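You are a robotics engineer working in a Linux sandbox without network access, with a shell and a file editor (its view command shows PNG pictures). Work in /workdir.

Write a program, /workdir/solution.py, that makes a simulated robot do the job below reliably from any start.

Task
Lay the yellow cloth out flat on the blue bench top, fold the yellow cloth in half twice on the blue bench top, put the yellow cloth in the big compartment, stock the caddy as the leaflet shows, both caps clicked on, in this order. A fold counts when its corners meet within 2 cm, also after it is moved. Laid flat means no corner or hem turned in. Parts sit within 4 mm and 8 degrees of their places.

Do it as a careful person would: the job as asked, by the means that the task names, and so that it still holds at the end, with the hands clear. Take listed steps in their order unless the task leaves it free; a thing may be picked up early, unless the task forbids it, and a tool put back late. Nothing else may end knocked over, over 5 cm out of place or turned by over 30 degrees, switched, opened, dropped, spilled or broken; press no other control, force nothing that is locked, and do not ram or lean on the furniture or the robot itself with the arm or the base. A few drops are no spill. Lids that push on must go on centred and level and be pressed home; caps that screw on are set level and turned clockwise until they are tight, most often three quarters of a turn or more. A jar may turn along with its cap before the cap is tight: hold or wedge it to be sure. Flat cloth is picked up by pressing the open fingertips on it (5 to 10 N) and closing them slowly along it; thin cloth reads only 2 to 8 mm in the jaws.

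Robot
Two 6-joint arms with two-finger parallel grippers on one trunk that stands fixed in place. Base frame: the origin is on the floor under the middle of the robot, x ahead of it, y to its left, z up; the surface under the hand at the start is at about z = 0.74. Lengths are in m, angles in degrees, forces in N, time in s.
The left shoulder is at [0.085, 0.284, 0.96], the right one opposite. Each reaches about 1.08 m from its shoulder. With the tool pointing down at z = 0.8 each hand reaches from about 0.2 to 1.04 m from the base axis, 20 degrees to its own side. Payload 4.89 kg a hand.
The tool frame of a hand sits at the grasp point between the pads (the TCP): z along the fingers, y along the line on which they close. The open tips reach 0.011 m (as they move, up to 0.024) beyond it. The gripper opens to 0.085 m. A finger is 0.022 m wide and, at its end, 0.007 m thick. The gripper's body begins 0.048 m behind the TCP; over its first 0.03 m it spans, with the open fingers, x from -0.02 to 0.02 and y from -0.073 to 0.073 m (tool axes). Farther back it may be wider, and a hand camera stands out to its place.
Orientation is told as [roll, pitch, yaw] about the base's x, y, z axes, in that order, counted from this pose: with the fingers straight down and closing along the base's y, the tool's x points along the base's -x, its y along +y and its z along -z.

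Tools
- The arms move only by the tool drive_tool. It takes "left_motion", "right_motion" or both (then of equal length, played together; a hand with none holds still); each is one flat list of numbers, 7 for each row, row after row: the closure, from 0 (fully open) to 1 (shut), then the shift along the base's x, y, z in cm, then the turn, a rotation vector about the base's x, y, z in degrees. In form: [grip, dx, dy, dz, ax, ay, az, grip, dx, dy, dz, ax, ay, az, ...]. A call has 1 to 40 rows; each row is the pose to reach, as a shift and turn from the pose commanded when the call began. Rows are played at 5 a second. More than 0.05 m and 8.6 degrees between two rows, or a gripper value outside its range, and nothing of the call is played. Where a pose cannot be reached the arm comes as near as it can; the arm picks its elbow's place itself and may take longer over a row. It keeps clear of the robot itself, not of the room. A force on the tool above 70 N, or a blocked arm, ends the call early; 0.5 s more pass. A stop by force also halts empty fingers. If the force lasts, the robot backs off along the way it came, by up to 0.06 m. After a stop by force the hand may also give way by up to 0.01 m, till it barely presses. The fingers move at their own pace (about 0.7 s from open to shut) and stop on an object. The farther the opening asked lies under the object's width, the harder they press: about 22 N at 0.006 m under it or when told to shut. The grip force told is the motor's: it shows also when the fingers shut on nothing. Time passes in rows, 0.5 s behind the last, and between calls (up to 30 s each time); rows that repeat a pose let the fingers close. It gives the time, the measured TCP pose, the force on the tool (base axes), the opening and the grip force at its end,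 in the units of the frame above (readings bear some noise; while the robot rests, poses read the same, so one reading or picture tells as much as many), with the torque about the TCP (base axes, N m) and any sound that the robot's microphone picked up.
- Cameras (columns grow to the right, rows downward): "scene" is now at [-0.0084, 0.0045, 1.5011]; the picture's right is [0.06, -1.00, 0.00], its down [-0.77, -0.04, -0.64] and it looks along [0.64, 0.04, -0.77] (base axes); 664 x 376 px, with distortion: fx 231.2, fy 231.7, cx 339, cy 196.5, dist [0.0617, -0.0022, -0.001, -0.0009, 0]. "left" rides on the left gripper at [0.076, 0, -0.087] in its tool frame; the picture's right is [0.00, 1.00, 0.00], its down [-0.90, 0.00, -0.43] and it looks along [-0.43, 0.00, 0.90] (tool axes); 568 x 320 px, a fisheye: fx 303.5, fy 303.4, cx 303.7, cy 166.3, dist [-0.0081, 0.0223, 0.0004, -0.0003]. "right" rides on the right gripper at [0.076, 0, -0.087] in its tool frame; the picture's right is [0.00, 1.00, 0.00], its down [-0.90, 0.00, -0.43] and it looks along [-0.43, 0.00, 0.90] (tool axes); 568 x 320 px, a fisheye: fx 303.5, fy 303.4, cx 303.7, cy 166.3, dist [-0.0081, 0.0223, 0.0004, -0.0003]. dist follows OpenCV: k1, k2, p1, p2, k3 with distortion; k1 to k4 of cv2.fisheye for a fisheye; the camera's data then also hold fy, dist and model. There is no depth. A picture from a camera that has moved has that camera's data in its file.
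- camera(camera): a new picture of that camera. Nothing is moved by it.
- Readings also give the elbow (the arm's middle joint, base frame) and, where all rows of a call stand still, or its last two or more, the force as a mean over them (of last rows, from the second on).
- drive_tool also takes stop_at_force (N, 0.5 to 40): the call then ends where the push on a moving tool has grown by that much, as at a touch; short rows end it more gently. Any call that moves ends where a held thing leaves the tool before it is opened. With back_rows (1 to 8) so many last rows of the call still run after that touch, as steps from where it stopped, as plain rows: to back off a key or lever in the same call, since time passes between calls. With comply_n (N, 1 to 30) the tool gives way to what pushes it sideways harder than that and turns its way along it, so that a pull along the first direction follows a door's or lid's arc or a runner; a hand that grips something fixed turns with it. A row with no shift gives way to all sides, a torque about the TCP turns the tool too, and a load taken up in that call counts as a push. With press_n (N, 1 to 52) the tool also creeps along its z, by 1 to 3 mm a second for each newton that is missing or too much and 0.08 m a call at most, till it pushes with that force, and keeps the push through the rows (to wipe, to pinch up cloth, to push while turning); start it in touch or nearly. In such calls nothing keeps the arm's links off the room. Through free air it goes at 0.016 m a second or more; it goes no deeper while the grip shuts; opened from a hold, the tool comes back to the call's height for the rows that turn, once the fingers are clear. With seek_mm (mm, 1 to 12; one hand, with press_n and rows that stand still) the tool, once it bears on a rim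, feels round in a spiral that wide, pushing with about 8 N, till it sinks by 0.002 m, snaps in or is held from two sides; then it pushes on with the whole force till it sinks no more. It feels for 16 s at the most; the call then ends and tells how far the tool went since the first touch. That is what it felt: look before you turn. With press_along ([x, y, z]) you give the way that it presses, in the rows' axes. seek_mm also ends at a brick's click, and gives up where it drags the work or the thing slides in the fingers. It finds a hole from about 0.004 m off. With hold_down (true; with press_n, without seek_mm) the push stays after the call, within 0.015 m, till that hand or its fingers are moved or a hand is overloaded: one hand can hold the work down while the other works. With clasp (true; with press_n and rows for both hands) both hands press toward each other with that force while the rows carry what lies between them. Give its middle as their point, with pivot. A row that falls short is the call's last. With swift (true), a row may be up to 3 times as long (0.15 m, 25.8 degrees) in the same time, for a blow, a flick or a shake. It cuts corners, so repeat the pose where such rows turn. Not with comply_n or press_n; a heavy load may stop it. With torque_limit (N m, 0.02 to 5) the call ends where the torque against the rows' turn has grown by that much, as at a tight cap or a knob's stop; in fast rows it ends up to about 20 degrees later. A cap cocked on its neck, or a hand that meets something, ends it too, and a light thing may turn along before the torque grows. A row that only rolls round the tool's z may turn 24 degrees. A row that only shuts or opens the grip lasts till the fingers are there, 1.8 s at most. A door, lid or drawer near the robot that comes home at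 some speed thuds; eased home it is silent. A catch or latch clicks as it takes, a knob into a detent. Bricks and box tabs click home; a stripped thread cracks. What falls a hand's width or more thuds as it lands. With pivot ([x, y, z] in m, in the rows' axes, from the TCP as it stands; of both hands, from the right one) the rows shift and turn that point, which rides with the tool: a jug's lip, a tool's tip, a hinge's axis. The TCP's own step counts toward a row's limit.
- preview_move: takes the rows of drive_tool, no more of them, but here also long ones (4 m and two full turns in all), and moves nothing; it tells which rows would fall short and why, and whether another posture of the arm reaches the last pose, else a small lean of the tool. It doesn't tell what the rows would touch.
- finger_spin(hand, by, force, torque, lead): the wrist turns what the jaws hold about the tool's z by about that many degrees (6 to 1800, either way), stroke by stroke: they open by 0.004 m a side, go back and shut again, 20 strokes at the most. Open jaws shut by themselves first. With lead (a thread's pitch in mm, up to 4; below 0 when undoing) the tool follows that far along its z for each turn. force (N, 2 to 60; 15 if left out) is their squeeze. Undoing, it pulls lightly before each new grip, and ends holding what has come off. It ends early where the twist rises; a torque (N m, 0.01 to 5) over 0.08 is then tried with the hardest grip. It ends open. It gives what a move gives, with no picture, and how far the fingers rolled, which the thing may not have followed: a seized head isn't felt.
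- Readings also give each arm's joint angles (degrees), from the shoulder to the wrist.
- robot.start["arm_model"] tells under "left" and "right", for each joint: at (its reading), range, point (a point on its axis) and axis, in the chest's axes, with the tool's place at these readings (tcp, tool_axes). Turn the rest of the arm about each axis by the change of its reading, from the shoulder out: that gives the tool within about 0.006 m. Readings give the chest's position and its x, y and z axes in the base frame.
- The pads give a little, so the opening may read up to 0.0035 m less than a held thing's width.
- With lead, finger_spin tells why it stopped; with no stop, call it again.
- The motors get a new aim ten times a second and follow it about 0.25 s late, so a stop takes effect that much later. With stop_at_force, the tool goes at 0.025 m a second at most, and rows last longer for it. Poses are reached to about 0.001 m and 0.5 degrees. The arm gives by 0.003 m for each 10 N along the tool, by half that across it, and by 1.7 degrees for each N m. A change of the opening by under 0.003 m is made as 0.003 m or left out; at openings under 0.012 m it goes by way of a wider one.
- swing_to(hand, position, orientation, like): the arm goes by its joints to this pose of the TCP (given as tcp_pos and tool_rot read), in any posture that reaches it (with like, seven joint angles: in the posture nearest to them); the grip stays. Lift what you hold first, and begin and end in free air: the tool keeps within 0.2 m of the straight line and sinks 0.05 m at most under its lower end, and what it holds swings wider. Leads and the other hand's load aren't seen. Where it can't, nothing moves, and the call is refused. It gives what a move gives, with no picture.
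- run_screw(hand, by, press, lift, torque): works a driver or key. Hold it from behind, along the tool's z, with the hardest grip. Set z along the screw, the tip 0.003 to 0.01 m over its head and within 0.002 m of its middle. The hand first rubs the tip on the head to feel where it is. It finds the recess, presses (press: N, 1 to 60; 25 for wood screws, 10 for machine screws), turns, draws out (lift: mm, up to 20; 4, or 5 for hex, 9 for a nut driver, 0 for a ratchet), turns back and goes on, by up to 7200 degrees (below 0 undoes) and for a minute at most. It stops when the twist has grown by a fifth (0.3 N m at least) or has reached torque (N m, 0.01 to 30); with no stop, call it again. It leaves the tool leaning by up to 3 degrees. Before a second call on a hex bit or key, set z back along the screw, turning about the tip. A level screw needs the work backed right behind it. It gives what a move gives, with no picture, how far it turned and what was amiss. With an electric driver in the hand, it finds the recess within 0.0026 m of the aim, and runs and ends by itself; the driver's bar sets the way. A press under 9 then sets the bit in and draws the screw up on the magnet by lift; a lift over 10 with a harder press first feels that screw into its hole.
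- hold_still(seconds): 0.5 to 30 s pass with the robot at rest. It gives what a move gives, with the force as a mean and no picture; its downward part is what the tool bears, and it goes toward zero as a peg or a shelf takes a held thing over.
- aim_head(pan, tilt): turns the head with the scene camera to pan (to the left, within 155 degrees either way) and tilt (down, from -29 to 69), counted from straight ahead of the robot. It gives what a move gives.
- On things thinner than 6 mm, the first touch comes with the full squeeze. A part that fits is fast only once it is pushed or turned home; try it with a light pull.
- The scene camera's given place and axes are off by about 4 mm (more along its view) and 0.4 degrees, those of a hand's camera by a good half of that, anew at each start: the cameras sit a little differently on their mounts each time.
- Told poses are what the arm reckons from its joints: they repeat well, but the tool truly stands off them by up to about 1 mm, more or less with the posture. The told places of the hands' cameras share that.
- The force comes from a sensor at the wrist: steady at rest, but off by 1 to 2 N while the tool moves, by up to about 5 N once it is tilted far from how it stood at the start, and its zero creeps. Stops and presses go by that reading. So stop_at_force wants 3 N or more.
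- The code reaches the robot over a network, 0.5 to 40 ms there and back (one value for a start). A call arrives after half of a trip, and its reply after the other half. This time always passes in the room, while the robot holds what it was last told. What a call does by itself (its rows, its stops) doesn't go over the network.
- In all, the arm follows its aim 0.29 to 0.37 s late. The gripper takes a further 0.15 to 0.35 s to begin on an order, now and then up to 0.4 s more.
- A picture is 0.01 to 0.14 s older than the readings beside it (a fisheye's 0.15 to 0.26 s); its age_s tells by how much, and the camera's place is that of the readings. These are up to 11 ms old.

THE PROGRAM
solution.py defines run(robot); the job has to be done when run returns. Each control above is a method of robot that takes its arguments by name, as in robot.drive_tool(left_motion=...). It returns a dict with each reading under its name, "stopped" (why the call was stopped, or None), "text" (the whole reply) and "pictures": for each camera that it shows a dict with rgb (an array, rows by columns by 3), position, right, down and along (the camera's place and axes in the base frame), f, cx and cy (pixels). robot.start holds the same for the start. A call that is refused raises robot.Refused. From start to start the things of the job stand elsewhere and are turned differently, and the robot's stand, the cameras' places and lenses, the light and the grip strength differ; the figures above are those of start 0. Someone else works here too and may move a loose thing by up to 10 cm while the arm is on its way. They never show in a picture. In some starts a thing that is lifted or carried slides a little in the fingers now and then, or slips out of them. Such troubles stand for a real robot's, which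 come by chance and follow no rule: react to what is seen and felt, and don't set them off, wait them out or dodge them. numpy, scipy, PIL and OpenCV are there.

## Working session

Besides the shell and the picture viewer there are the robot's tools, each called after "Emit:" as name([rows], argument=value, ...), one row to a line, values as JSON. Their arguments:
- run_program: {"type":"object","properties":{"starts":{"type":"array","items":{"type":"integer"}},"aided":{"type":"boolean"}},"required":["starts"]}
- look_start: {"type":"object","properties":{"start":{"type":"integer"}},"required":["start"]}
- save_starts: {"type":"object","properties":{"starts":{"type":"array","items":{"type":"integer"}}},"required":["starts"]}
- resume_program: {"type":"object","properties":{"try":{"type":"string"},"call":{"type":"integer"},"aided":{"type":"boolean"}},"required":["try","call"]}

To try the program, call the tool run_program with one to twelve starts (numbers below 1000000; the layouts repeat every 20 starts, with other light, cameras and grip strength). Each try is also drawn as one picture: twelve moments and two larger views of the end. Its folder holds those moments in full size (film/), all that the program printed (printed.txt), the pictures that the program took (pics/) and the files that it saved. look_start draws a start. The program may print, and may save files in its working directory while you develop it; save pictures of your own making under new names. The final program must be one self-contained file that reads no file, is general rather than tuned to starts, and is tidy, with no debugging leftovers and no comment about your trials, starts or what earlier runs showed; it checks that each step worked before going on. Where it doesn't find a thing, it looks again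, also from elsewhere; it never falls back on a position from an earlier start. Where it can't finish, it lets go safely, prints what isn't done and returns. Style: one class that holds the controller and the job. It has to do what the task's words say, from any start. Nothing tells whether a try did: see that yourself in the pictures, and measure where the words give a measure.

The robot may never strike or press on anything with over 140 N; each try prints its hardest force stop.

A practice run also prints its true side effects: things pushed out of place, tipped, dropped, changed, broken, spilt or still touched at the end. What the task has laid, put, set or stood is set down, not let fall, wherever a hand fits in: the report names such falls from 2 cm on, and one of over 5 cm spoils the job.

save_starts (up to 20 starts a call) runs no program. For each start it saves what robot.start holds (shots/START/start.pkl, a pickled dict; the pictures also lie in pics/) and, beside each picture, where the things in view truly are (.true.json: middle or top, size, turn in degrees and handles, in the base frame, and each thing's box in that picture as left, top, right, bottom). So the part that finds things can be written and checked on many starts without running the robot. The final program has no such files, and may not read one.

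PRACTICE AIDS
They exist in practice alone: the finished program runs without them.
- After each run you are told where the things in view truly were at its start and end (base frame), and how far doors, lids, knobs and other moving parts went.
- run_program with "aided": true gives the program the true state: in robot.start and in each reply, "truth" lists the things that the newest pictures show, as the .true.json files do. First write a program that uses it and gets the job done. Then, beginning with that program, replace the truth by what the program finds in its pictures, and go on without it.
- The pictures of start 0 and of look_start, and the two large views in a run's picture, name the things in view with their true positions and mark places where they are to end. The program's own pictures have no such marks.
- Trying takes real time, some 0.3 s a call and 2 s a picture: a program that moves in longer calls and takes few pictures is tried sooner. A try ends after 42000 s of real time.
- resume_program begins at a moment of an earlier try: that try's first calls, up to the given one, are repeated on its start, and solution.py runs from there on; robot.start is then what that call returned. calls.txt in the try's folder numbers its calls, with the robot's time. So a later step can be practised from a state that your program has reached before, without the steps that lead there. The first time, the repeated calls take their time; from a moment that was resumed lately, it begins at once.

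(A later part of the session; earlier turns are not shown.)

Emit:
run_program(starts=[92,93,94,95,96,97,98,99,100,101,102,103], aided=true)

```text
start 92: the program ran to its end; ended at 318 s after 146 calls; force stops 0; side effects: none; picture: runs/048_start92/film.png
truly, at the start (base frame, m): yellow cloth middle [0.554, -0.278, 0.761], its own corners [[0.446, -0.313, 0.741], [0.558, -0.297, 0.741], [0.596, -0.197, 0.749], [0.537, -0.342, 0.741]], 23% lying open; blue bench top top [0.73, 0.17, 0.74], turned -90.0 degrees; big compartment top [0.585, 0.171, 0.748], turned -90.0 degrees; cleaning caddy middle [0.585, 0.112, 0.756], turned -90.0 degrees; spray bottle middle [0.411, 0.208, 0.794], turned -94.0 degrees; dust puffer middle [0.407, 0.147, 0.8], turned -94.0 degrees; gel pot middle [0.386, -0.011, 0.766], turned 150.0 degrees; key brush middle [0.404, 0.095, 0.785], turned -94.0 degrees; swab tube middle [0.401, 0.053, 0.783], turned -94.0 degrees; spray cap middle [0.385, 0.252, 0.756], turned -105.0 degrees; swab tube cap middle [0.476, -0.094, 0.748], turned 76.0 degrees; stock tray middle [0.404, 0.105, 0.746], turned -94.0 degrees; caddy leaflet middle [0.816, 0.087, 0.873], turned -94.0 degrees
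truly, at the end (base frame, m): yellow cloth middle [0.593, -0.363, 0.747], its own corners [[0.61, -0.512, 0.741], [0.564, -0.225, 0.741], [0.562, -0.216, 0.742], [0.639, -0.497, 0.753]], 28% lying open; blue bench top top [0.73, 0.17, 0.74], turned -90.0 degrees; big compartment top [0.585, 0.171, 0.748], turned -90.0 degrees; cleaning caddy middle [0.585, 0.112, 0.756], turned -90.0 degrees; spray bottle middle [0.411, 0.208, 0.794], turned -94.0 degrees; dust puffer middle [0.407, 0.147, 0.8], turned -94.0 degrees; gel pot middle [0.386, -0.011, 0.766], turned 150.0 degrees; key brush middle [0.404, 0.095, 0.785], turned -94.0 degrees; swab tube middle [0.401, 0.053, 0.783], turned -94.0 degrees; spray cap middle [0.385, 0.252, 0.756], turned -105.0 degrees; swab tube cap middle [0.476, -0.094, 0.748], turned 76.0 degrees; stock tray middle [0.404, 0.105, 0.746], turned -94.0 degrees; caddy leaflet middle [0.816, 0.087, 0.873], turned -94.0 degrees
emError('fold bad')
                  ^^^^^^^^^^^^^^^^^^^^^^^^^^^^^
SystemError: fold bad

start 93: the program ran to its end; ended at 666 s after 315 calls; force stops 0; side effects: none; picture: runs/048_start93/film.png
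truly, at the start (base frame, m): yellow cloth middle [0.664, -0.112, 0.761], its own corners [[0.556, -0.128, 0.741], [0.665, -0.117, 0.741], [0.717, -0.023, 0.758], [0.618, -0.138, 0.777]], 21% lying open; blue bench top top [0.78, 0.32, 0.74], turned -90.0 degrees; big compartment top [0.649, 0.317, 0.748], turned -93.0 degrees; cleaning caddy middle [0.646, 0.258, 0.756], turned -93.0 degrees; spray bottle middle [0.471, 0.367, 0.794], turned -89.0 degrees; dust puffer middle [0.472, 0.306, 0.8], turned -89.0 degrees; gel pot middle [0.474, 0.118, 0.766], turned -89.0 degrees; key brush middle [0.472, 0.254, 0.785], turned -89.0 degrees; swab tube middle [0.473, 0.212, 0.783], turned -89.0 degrees; spray cap middle [0.41, 0.409, 0.752], turned -27.0 degrees; swab tube cap middle [0.524, 0.057, 0.748], turned -37.0 degrees; stock tray middle [0.472, 0.264, 0.746], turned -89.0 degrees; caddy leaflet middle [0.895, 0.347, 0.873], turned -85.0 degrees
truly, at the end (base frame, m): yellow cloth middle [0.647, 0.318, 0.752], its own corners [[0.576, 0.248, 0.758], [0.575, 0.254, 0.749], [0.575, 0.251, 0.755], [0.576, 0.25, 0.756]], 25% lying open; blue bench top top [0.78, 0.32, 0.74], turned -90.0 degrees; big compartment top [0.649, 0.317, 0.748], turned -93.0 degrees; cleaning caddy middle [0.646, 0.258, 0.756], turned -93.0 degrees; spray bottle middle [0.703, 0.183, 0.798], turned -39.0 degrees; dust puffer middle [0.698, 0.127, 0.804], turned 101.0 degrees; gel pot middle [0.579, 0.162, 0.77], turned -89.0 degrees; key brush middle [0.642, 0.187, 0.789], turned -139.0 degrees; swab tube middle [0.64, 0.13, 0.787], turned -19.0 degrees; spray cap middle [0.703, 0.183, 0.84], turned -20.0 degrees; swab tube cap middle [0.64, 0.13, 0.826], turned 33.0 degrees
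The job is done.

start 94: the program ran to its end; ended at 611 s after 285 calls; force stops 0; side effects: none; picture: runs/048_start94/film.png
truly, at the start (base frame, m): yellow cloth middle [0.586, -0.215, 0.761], its own corners [[0.488, -0.257, 0.741], [0.593, -0.23, 0.741], [0.632, -0.128, 0.753], [0.58, -0.267, 0.741]], 18% lying open; blue bench top top [0.78, 0.17, 0.74], turned -90.0 degrees; big compartment top [0.641, 0.144, 0.748], turned -91.0 degrees; cleaning caddy middle [0.64, 0.085, 0.756], turned -91.0 degrees; spray bottle middle [0.468, 0.203, 0.794], turned -90.0 degrees; dust puffer middle [0.478, 0.145, 0.8], turned 6.0 degrees; gel pot middle [0.468, -0.046, 0.766], turned -90.0 degrees; key brush middle [0.472, 0.26, 0.785], turned 0.0 degrees; swab tube middle [0.492, 0.048, 0.783], turned 176.0 degrees; spray cap middle [0.413, 0.286, 0.752], turned 180.0 degrees; swab tube cap middle [0.468, 0.007, 0.752], turned -90.0 degrees; stock tray middle [0.468, 0.1, 0.746], turned -90.0 degrees; caddy leaflet middle [0.92, 0.187, 0.873], turned -93.0 degrees
truly, at the end (base frame, m): yellow cloth middle [0.609, -0.305, 0.742], its own corners [[0.76, -0.446, 0.741], [0.466, -0.453, 0.746], [0.461, -0.165, 0.749], [0.747, -0.186, 0.752]], 96% lying open; blue bench top top [0.78, 0.17, 0.74], turned -90.0 degrees; big compartment top [0.641, 0.144, 0.748], turned -91.0 degrees; cleaning caddy middle [0.64, 0.085, 0.756], turned -91.0 degrees; spray bottle middle [0.468, 0.203, 0.794], turned -90.0 degrees; dust puffer middle [0.478, 0.145, 0.8], turned 6.0 degrees; gel pot middle [0.468, -0.046, 0.766], turned -90.0 degrees; key brush middle [0.472, 0.26, 0.785], turned 0.0 degrees; swab tube middle [0.492, 0.048, 0.783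], turned 176.0 degrees; spray cap middle [0.413, 0.286, 0.752], turned 180.0 degrees; swab tube cap middle [0.468, 0.007, 0.752], turned -90.0 degrees; stock tray middle [0.468, 0.1, 0.746], turned -90.0 degrees; caddy leaflet middle [0.92, 0.187, 0.873], turned -93.0 degrees
emError('not flat')
                  ^^^^^^^^^^^^^^^^^^^^^^^^^^^^^
SystemError: not flat

start 95: the program ran to its end; ended at 396 s after 170 calls; force stops 0; side effects: none; picture: runs/048_start95/film.png
truly, at the start (base frame, m): yellow cloth middle [0.636, -0.206, 0.761], its own corners [[0.523, -0.263, 0.741], [0.638, -0.221, 0.741], [0.702, -0.101, 0.741], [0.661, -0.268, 0.742]], 25% lying open; blue bench top top [0.83, 0.22, 0.74], turned -90.0 degrees; big compartment top [0.698, 0.199, 0.748], turned -81.0 degrees; cleaning caddy middle [0.707, 0.141, 0.756], turned -81.0 degrees; spray bottle middle [0.518, 0.253, 0.794], turned -90.0 degrees; dust puffer middle [0.518, 0.192, 0.8], turned -90.0 degrees; gel pot middle [0.518, 0.004, 0.766], turned -90.0 degrees; key brush middle [0.518, 0.14, 0.785], turned -90.0 degrees; swab tube middle [0.518, 0.098, 0.783], turned -90.0 degrees; spray cap middle [0.46, 0.263, 0.752], turned 27.0 degrees; swab tube cap middle [0.518, 0.057, 0.752], turned -90.0 degrees; stock tray middle [0.518, 0.15, 0.746], turned -90.0 degrees
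truly, at the end (base frame, m): yellow cloth middle [0.776, -0.155, 0.744], its own corners [[0.685, -0.202, 0.748], [0.69, -0.174, 0.75], [0.685, -0.2, 0.741], [0.684, -0.196, 0.742]], 27% lying open; blue bench top top [0.83, 0.22, 0.74], turned -90.0 degrees; big compartment top [0.698, 0.199, 0.748], turned -81.0 degrees; cleaning caddy middle [0.707, 0.141, 0.756], turned -81.0 degrees; spray bottle middle [0.518, 0.253, 0.794], turned -90.0 degrees; dust puffer middle [0.518, 0.192, 0.8], turned -90.0 degrees; gel pot middle [0.518, 0.004, 0.766], turned -90.0 degrees; key brush middle [0.518, 0.14, 0.785], turned -90.0 degrees; swab tube middle [0.518, 0.098, 0.783], turned -90.0 degrees; spray cap middle [0.46, 0.263, 0.752], turned 27.0 degrees; swab tube cap middle [0.518, 0.057, 0.752], turned -90.0 degrees
emError('fold bad')
                  ^^^^^^^^^^^^^^^^^^^^^^^^^^^^^
SystemError: fold bad

start 96: the program ran to its end; ended at 276 s after 120 calls; force stops 0; side effects: none; picture: runs/048_start96/film.png
truly, at the start (base frame, m): yellow cloth middle [0.542, -0.01, 0.76], its own corners [[0.436, -0.017, 0.741], [0.529, -0.019, 0.741], [0.634, 0.082, 0.746], [0.5, -0.072, 0.741]], 21% lying open; blue bench top top [0.73, 0.37, 0.74], turned -90.0 degrees; big compartment top [0.609, 0.372, 0.748], turned -88.0 degrees; cleaning caddy middle [0.611, 0.313, 0.756], turned -88.0 degrees; spray bottle middle [0.431, 0.265, 0.794], turned -169.0 degrees; dust puffer middle [0.434, 0.352, 0.8], turned -93.0 degrees; gel pot middle [0.424, 0.164, 0.766], turned -93.0 degrees; key brush middle [0.379, 0.416, 0.781], turned 23.0 degrees; swab tube middle [0.366, 0.174, 0.779], turned -64.0 degrees; spray cap middle [0.361, 0.324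, 0.752], turned -53.0 degrees; swab tube cap middle [0.365, 0.127, 0.748], turned 73.0 degrees; stock tray middle [0.432, 0.31, 0.746], turned -93.0 degrees; caddy leaflet middle [0.86, 0.305, 0.873], turned -94.0 degrees
truly, at the end (base frame, m): yellow cloth middle [0.394, -0.164, 0.742], its own corners [[0.355, -0.322, 0.746], [0.305, -0.036, 0.729], [0.308, -0.031, 0.723], [0.353, -0.32, 0.746]], 51% lying open; blue bench top top [0.73, 0.37, 0.74], turned -90.0 degrees; big compartment top [0.609, 0.372, 0.748], turned -88.0 degrees; cleaning caddy middle [0.611, 0.313, 0.756], turned -88.0 degrees; spray bottle middle [0.431, 0.265, 0.794], turned -169.0 degrees; dust puffer middle [0.434, 0.352, 0.8], turned -93.0 degrees; gel pot middle [0.424, 0.164, 0.766], turned -93.0 degrees; key brush middle [0.379, 0.416, 0.781], turned 23.0 degrees; swab tube middle [0.366, 0.174, 0.779], turned -64.0 degrees; spray cap middle [0.361, 0.324, 0.752], turned -53.0 degrees; swab tube cap middle [0.365, 0.127, 0.748], turned 73.0 degrees; stock tray middle [0.432, 0.31, 0.746], turned -93.0 degrees
emError('fold bad')
                  ^^^^^^^^^^^^^^^^^^^^^^^^^^^^^
SystemError: fold bad

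start 97: the program ran to its end; ended at 800 s after 441 calls; force stops 0; side effects: none; picture: runs/048_start97/film.png
truly, at the start (base frame, m): yellow cloth middle [0.445, -0.169, 0.76], its own corners [[0.341, -0.201, 0.741], [0.446, -0.187, 0.741], [0.534, -0.067, 0.741], [0.445, -0.237, 0.741]], 24% lying open; blue bench top top [0.68, 0.27, 0.74], turned -90.0 degrees; big compartment top [0.568, 0.163, 0.748], turned 88.0 degrees; cleaning caddy middle [0.57, 0.222, 0.756], turned 88.0 degrees; spray bottle middle [0.304, 0.215, 0.79], turned -81.0 degrees; dust puffer middle [0.366, 0.289, 0.8], turned -107.0 degrees; gel pot middle [0.368, 0.054, 0.766], turned -90.0 degrees; key brush middle [0.336, 0.392, 0.781], turned -57.0 degrees; swab tube middle [0.368, 0.148, 0.783], turned -90.0 degrees; spray cap middle [0.368, 0.35, 0.756], turned -90.0 degrees; swab tube cap middle [0.427, 0.15, 0.748], turned 130.0 degrees; caddy leaflet middle [0.8, 0.25, 0.873], turned -89.0 degrees; stock tray middle [0.368, 0.2, 0.746], turned -90.0 degrees
truly, at the end (base frame, m): yellow cloth middle [0.568, 0.162, 0.752], its own corners [[0.499, 0.095, 0.751], [0.501, 0.102, 0.764], [0.497, 0.098, 0.767], [0.499, 0.096, 0.749]], 27% lying open; blue bench top top [0.68, 0.27, 0.74], turned -90.0 degrees; big compartment top [0.568, 0.162, 0.748], turned 88.0 degrees; cleaning caddy middle [0.57, 0.221, 0.756], turned 88.0 degrees; spray bottle middle [0.514, 0.295, 0.798], turned -111.0 degrees; dust puffer middle [0.424, 0.363, 0.767], turned 79.0 degrees; gel pot middle [0.636, 0.32, 0.77], turned -80.0 degrees; key brush middle [0.572, 0.293, 0.789], turned -17.0 degrees; swab tube middle [0.576, 0.35, 0.787], turned -70.0 degrees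; spray cap middle [0.514, 0.295, 0.84], turned -15.0 degrees; swab tube cap middle [0.576, 0.35, 0.826], turned 130.0 degrees
Not done: stocking the dust puffer

start 98: the program ran to its end; ended at 778 s after 357 calls; force stops 0; side effects: none; picture: runs/048_start98/film.png
truly, at the start (base frame, m): yellow cloth middle [0.663, -0.188, 0.762], its own corners [[0.561, -0.231, 0.741], [0.667, -0.206, 0.741], [0.741, -0.075, 0.752], [0.677, -0.262, 0.741]], 20% lying open; blue bench top top [0.78, 0.27, 0.74], turned -90.0 degrees; big compartment top [0.651, 0.275, 0.748], turned -90.0 degrees; cleaning caddy middle [0.65, 0.216, 0.756], turned -90.0 degrees; spray bottle middle [0.404, 0.316, 0.79], turned 135.0 degrees; dust puffer middle [0.467, 0.243, 0.8], turned -89.0 degrees; gel pot middle [0.471, 0.055, 0.766], turned -89.0 degrees; key brush middle [0.414, 0.119, 0.781], turned 113.0 degrees; swab tube middle [0.469, 0.149, 0.783], turned -89.0 degrees; spray cap middle [0.455, 0.313, 0.756], turned -72.0 degrees; swab tube cap middle [0.408, 0.191, 0.748], turned -141.0 degrees; stock tray middle [0.468, 0.201, 0.746], turned -89.0 degrees; caddy leaflet middle [0.922, 0.301, 0.873], turned -77.0 degrees
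truly, at the end (base frame, m): yellow cloth middle [0.65, 0.267, 0.752], its own corners [[0.581, 0.195, 0.759], [0.579, 0.197, 0.76], [0.568, 0.225, 0.762], [0.581, 0.197, 0.752]], 28% lying open; blue bench top top [0.78, 0.27, 0.74], turned -90.0 degrees; big compartment top [0.651, 0.275, 0.748], turned -90.0 degrees; cleaning caddy middle [0.65, 0.216, 0.756], turned -90.0 degrees; spray bottle middle [0.711, 0.143, 0.798], turned 75.0 degrees; dust puffer middle [0.711, 0.087, 0.804], turned -159.0 degrees; gel pot middle [0.588, 0.116, 0.77], turned -89.0 degrees; key brush middle [0.65, 0.143, 0.789], turned 151.0 degrees; swab tube middle [0.65, 0.088, 0.787], turned -88.0 degrees; spray cap middle [0.711, 0.143, 0.84], turned -66.0 degrees; swab tube cap middle [0.65, 0.088, 0.826], turned -102.0 degrees
The job is done.

start 99: the program ran to its end; ended at 521 s after 247 calls; force stops 0; side effects: none; picture: runs/048_start99/film.png
truly, at the start (base frame, m): yellow cloth middle [0.546, -0.144, 0.758], its own corners [[0.431, -0.165, 0.741], [0.531, -0.14, 0.741], [0.624, -0.04, 0.742], [0.539, -0.221, 0.742]], 26% lying open; blue bench top top [0.73, 0.32, 0.74], turned -90.0 degrees; big compartment top [0.613, 0.303, 0.748], turned -93.0 degrees; cleaning caddy middle [0.61, 0.244, 0.756], turned -93.0 degrees; spray bottle middle [0.412, 0.392, 0.794], turned -44.0 degrees; dust puffer middle [0.418, 0.292, 0.8], turned -90.0 degrees; gel pot middle [0.418, 0.104, 0.766], turned -90.0 degrees; key brush middle [0.358, 0.341, 0.781], turned 54.0 degrees; swab tube middle [0.36, 0.126, 0.779], turned -172.0 degrees; spray cap middle [0.362, 0.437, 0.752], turned 104.0 degrees; swab tube cap middle [0.358, 0.289, 0.748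], turned 99.0 degrees; stock tray middle [0.418, 0.25, 0.746], turned -90.0 degrees; caddy leaflet middle [0.885, 0.255, 0.873], turned -80.0 degrees
truly, at the end (base frame, m): yellow cloth middle [0.612, 0.303, 0.752], its own corners [[0.542, 0.235, 0.751], [0.537, 0.235, 0.756], [0.54, 0.233, 0.756], [0.543, 0.239, 0.749]], 26% lying open; blue bench top top [0.73, 0.32, 0.74], turned -90.0 degrees; big compartment top [0.613, 0.303, 0.748], turned -93.0 degrees; cleaning caddy middle [0.61, 0.244, 0.756], turned -93.0 degrees; spray bottle middle [0.668, 0.17, 0.798], turned 5.0 degrees; dust puffer middle [0.662, 0.112, 0.804], turned 160.0 degrees; gel pot middle [0.543, 0.147, 0.77], turned -90.0 degrees; key brush middle [0.607, 0.173, 0.789], turned 93.0 degrees; swab tube middle [0.605, 0.115, 0.787], turned -170.0 degrees; spray cap middle [0.668, 0.17, 0.84], turned 135.0 degrees; swab tube cap middle [0.605, 0.115, 0.826], turned 100.0 degrees
The job is done.

start 100: the program ran to its end; ended at 563 s after 265 calls; force stops 0; side effects: none; picture: runs/048_start100/film.png
truly, at the start (base frame, m): yellow cloth middle [0.639, -0.17, 0.762], its own corners [[0.54, -0.207, 0.741], [0.647, -0.199, 0.741], [0.723, -0.066, 0.741], [0.604, -0.197, 0.79]], 19% lying open; blue bench top top [0.78, 0.32, 0.74], turned -90.0 degrees; big compartment top [0.646, 0.291, 0.748], turned -91.0 degrees; cleaning caddy middle [0.645, 0.232, 0.756], turned -91.0 degrees; spray bottle middle [0.468, 0.353, 0.794], turned -90.0 degrees; dust puffer middle [0.468, 0.292, 0.8], turned -90.0 degrees; gel pot middle [0.468, 0.104, 0.766], turned -90.0 degrees; key brush middle [0.41, 0.153, 0.781], turned -115.0 degrees; swab tube middle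 [0.481, 0.238, 0.783], turned 47.0 degrees; spray cap middle [0.447, 0.406, 0.756], turned -69.0 degrees; swab tube cap middle [0.468, 0.157, 0.752], turned -90.0 degrees; caddy leaflet middle [0.9, 0.328, 0.873], turned -95.0 degrees; stock tray middle [0.468, 0.25, 0.746], turned -90.0 degrees
truly, at the end (base frame, m): yellow cloth middle [0.645, 0.292, 0.752], its own corners [[0.576, 0.221, 0.751], [0.575, 0.221, 0.753], [0.577, 0.22, 0.755], [0.578, 0.228, 0.749]], 25% lying open; blue bench top top [0.78, 0.32, 0.74], turned -90.0 degrees; big compartment top [0.646, 0.291, 0.748], turned -91.0 degrees; cleaning caddy middle [0.645, 0.232, 0.756], turned -91.0 degrees; spray bottle middle [0.704, 0.159, 0.798], turned -150.0 degrees; dust puffer middle [0.702, 0.104, 0.804], turned -100.0 degrees; gel pot middle [0.581, 0.133, 0.77], turned -90.0 degrees; key brush middle [0.644, 0.16, 0.789], turned -155.0 degrees; swab tube middle [0.644, 0.103, 0.787], turned 47.0 degrees; spray cap middle [0.704, 0.159, 0.84], turned -69.0 degrees; swab tube cap middle [0.644, 0.103, 0.826], turned -40.0 degrees
The job is done.

start 101: the program ran to its end; ended at 284 s after 132 calls; force stops 0; side effects: none; picture: runs/048_start101/film.png
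truly, at the start (base frame, m): yellow cloth middle [0.573, -0.243, 0.757], its own corners [[0.462, -0.228, 0.746], [0.578, -0.243, 0.741], [0.663, -0.16, 0.741], [0.511, -0.279, 0.757]], 21% lying open; blue bench top top [0.68, 0.17, 0.74], turned -90.0 degrees; big compartment top [0.558, 0.165, 0.748], turned -93.0 degrees; cleaning caddy middle [0.555, 0.106, 0.756], turned -93.0 degrees; spray bottle middle [0.383, 0.207, 0.794], turned -90.0 degrees; dust puffer middle [0.383, 0.146, 0.8], turned -90.0 degrees; gel pot middle [0.384, -0.042, 0.766], turned -90.0 degrees; key brush middle [0.397, 0.297, 0.781], turned -106.0 degrees; swab tube middle [0.31, 0.146, 0.779], turned -87.0 degrees; spray cap middle [0.31, 0.221, 0.752], turned -40.0 degrees; swab tube cap middle [0.396, 0.033, 0.752], turned 115.0 degrees; caddy leaflet middle [0.837, 0.198, 0.873], turned -73.0 degrees; stock tray middle [0.384, 0.103, 0.746], turned -90.0 degrees
truly, at the end (base frame, m): yellow cloth middle [0.501, -0.313, 0.749], its own corners [[0.516, -0.46, 0.741], [0.487, -0.17, 0.741], [0.487, -0.165, 0.744], [0.521, -0.453, 0.741]], 32% lying open; blue bench top top [0.68, 0.17, 0.74], turned -90.0 degrees; big compartment top [0.558, 0.165, 0.748], turned -93.0 degrees; cleaning caddy middle [0.555, 0.106, 0.756], turned -93.0 degrees; spray bottle middle [0.383, 0.207, 0.794], turned -90.0 degrees; dust puffer middle [0.383, 0.146, 0.8], turned -90.0 degrees; gel pot middle [0.384, -0.042, 0.766], turned -90.0 degrees; key brush middle [0.397, 0.297, 0.781], turned -106.0 degrees; swab tube middle [0.31, 0.146, 0.779], turned -87.0 degrees; spray cap middle [0.31, 0.221, 0.752], turned -40.0 degrees; swab tube cap middle [0.396, 0.033, 0.752], turned 115.0 degrees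; stock tray middle [0.384, 0.103, 0.746], turned -90.0 degrees; caddy leaflet middle [0.837, 0.198, 0.873], turned -73.0 degrees
emError('fold bad')
                  ^^^^^^^^^^^^^^^^^^^^^^^^^^^^^
SystemError: fold bad

start 102: the program ran to its end; ended at 664 s after 310 calls; force stops 0; side effects: none; picture: runs/048_start102/film.png
truly, at the start (base frame, m): yellow cloth middle [0.731, -0.175, 0.762], its own corners [[0.637, -0.234, 0.741], [0.739, -0.191, 0.741], [0.779, -0.057, 0.742], [0.727, -0.229, 0.741]], 20% lying open; blue bench top top [0.83, 0.27, 0.74], turned -90.0 degrees; big compartment top [0.703, 0.259, 0.748], turned -90.0 degrees; cleaning caddy middle [0.703, 0.2, 0.756], turned -90.0 degrees; spray bottle middle [0.518, 0.303, 0.794], turned -90.0 degrees; dust puffer middle [0.518, 0.242, 0.8], turned -90.0 degrees; gel pot middle [0.518, 0.054, 0.766], turned -90.0 degrees; key brush middle [0.569, 0.424, 0.752], turned 151.0 degrees; swab tube middle [0.459, 0.2, 0.779], turned -178.0 degrees; spray cap middle [0.494, 0.394, 0.752], turned -82.0 degrees; swab tube cap middle [0.496, 0.16, 0.752], turned -179.0 degrees; stock tray middle [0.518, 0.2, 0.746], turned -90.0 degrees
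truly, at the end (base frame, m): yellow cloth middle [0.712, 0.25, 0.752], its own corners [[0.66, 0.163, 0.759], [0.662, 0.163, 0.76], [0.665, 0.163, 0.763], [0.659, 0.187, 0.757]], 27% lying open; blue bench top top [0.83, 0.27, 0.74], turned -90.0 degrees; big compartment top [0.703, 0.259, 0.748], turned -90.0 degrees; cleaning caddy middle [0.703, 0.2, 0.756], turned -90.0 degrees; spray bottle middle [0.764, 0.128, 0.798], turned -154.0 degrees; dust puffer middle [0.764, 0.072, 0.804], turned 32.0 degrees; gel pot middle [0.64, 0.1, 0.77], turned -90.0 degrees; key brush middle [0.702, 0.128, 0.789], turned 55.0 degrees; swab tube middle [0.703, 0.072, 0.787], turned -178.0 degrees; spray cap middle [0.764, 0.128, 0.84], turned 8.0 degrees; swab tube cap middle [0.703, 0.072, 0.826], turned -165.0 degrees
The job is done.

start 103: the program ran to its end; ended at 847 s after 394 calls; force stops 0; side effects: none; picture: runs/048_start103/film.png
truly, at the start (base frame, m): yellow cloth middle [0.514, -0.145, 0.759], its own corners [[0.399, -0.161, 0.741], [0.497, -0.142, 0.741], [0.591, -0.063, 0.741], [0.504, -0.207, 0.764]], 20% lying open; blue bench top top [0.68, 0.27, 0.74], turned -90.0 degrees; big compartment top [0.546, 0.278, 0.748], turned -92.0 degrees; cleaning caddy middle [0.544, 0.219, 0.756], turned -92.0 degrees; spray bottle middle [0.341, 0.397, 0.79], turned -166.0 degrees; dust puffer middle [0.35, 0.241, 0.8], turned -92.0 degrees; gel pot middle [0.344, 0.053, 0.766], turned -92.0 degrees; key brush middle [0.348, 0.189, 0.785], turned -92.0 degrees; swab tube middle [0.347, 0.147, 0.783], turned -92.0 degrees; spray cap middle [0.354, 0.349, 0.756], turned -92.0 degrees; swab tube cap middle [0.346, 0.106, 0.752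], turned -92.0 degrees; caddy leaflet middle [0.777, 0.234, 0.873], turned -86.0 degrees
truly, at the end (base frame, m): yellow cloth middle [0.551, 0.27, 0.752], its own corners [[0.489, 0.192, 0.763], [0.49, 0.216, 0.758], [0.49, 0.187, 0.753], [0.489, 0.187, 0.755]], 27% lying open; blue bench top top [0.68, 0.27, 0.74], turned -90.0 degrees; big compartment top [0.546, 0.278, 0.748], turned -92.0 degrees; cleaning caddy middle [0.544, 0.219, 0.756], turned -92.0 degrees; spray bottle middle [0.603, 0.144, 0.798], turned 134.0 degrees; dust puffer middle [0.599, 0.089, 0.804], turned -41.0 degrees; gel pot middle [0.478, 0.121, 0.77], turned -92.0 degrees; key brush middle [0.54, 0.147, 0.789], turned -142.0 degrees; swab tube middle [0.54, 0.091, 0.787], turned -162.0 degrees; spray cap middle [0.603, 0.144, 0.84], turned -165.0 degrees; swab tube cap middle [0.54, 0.091, 0.826], turned -2.0 degrees
The job is done.
```

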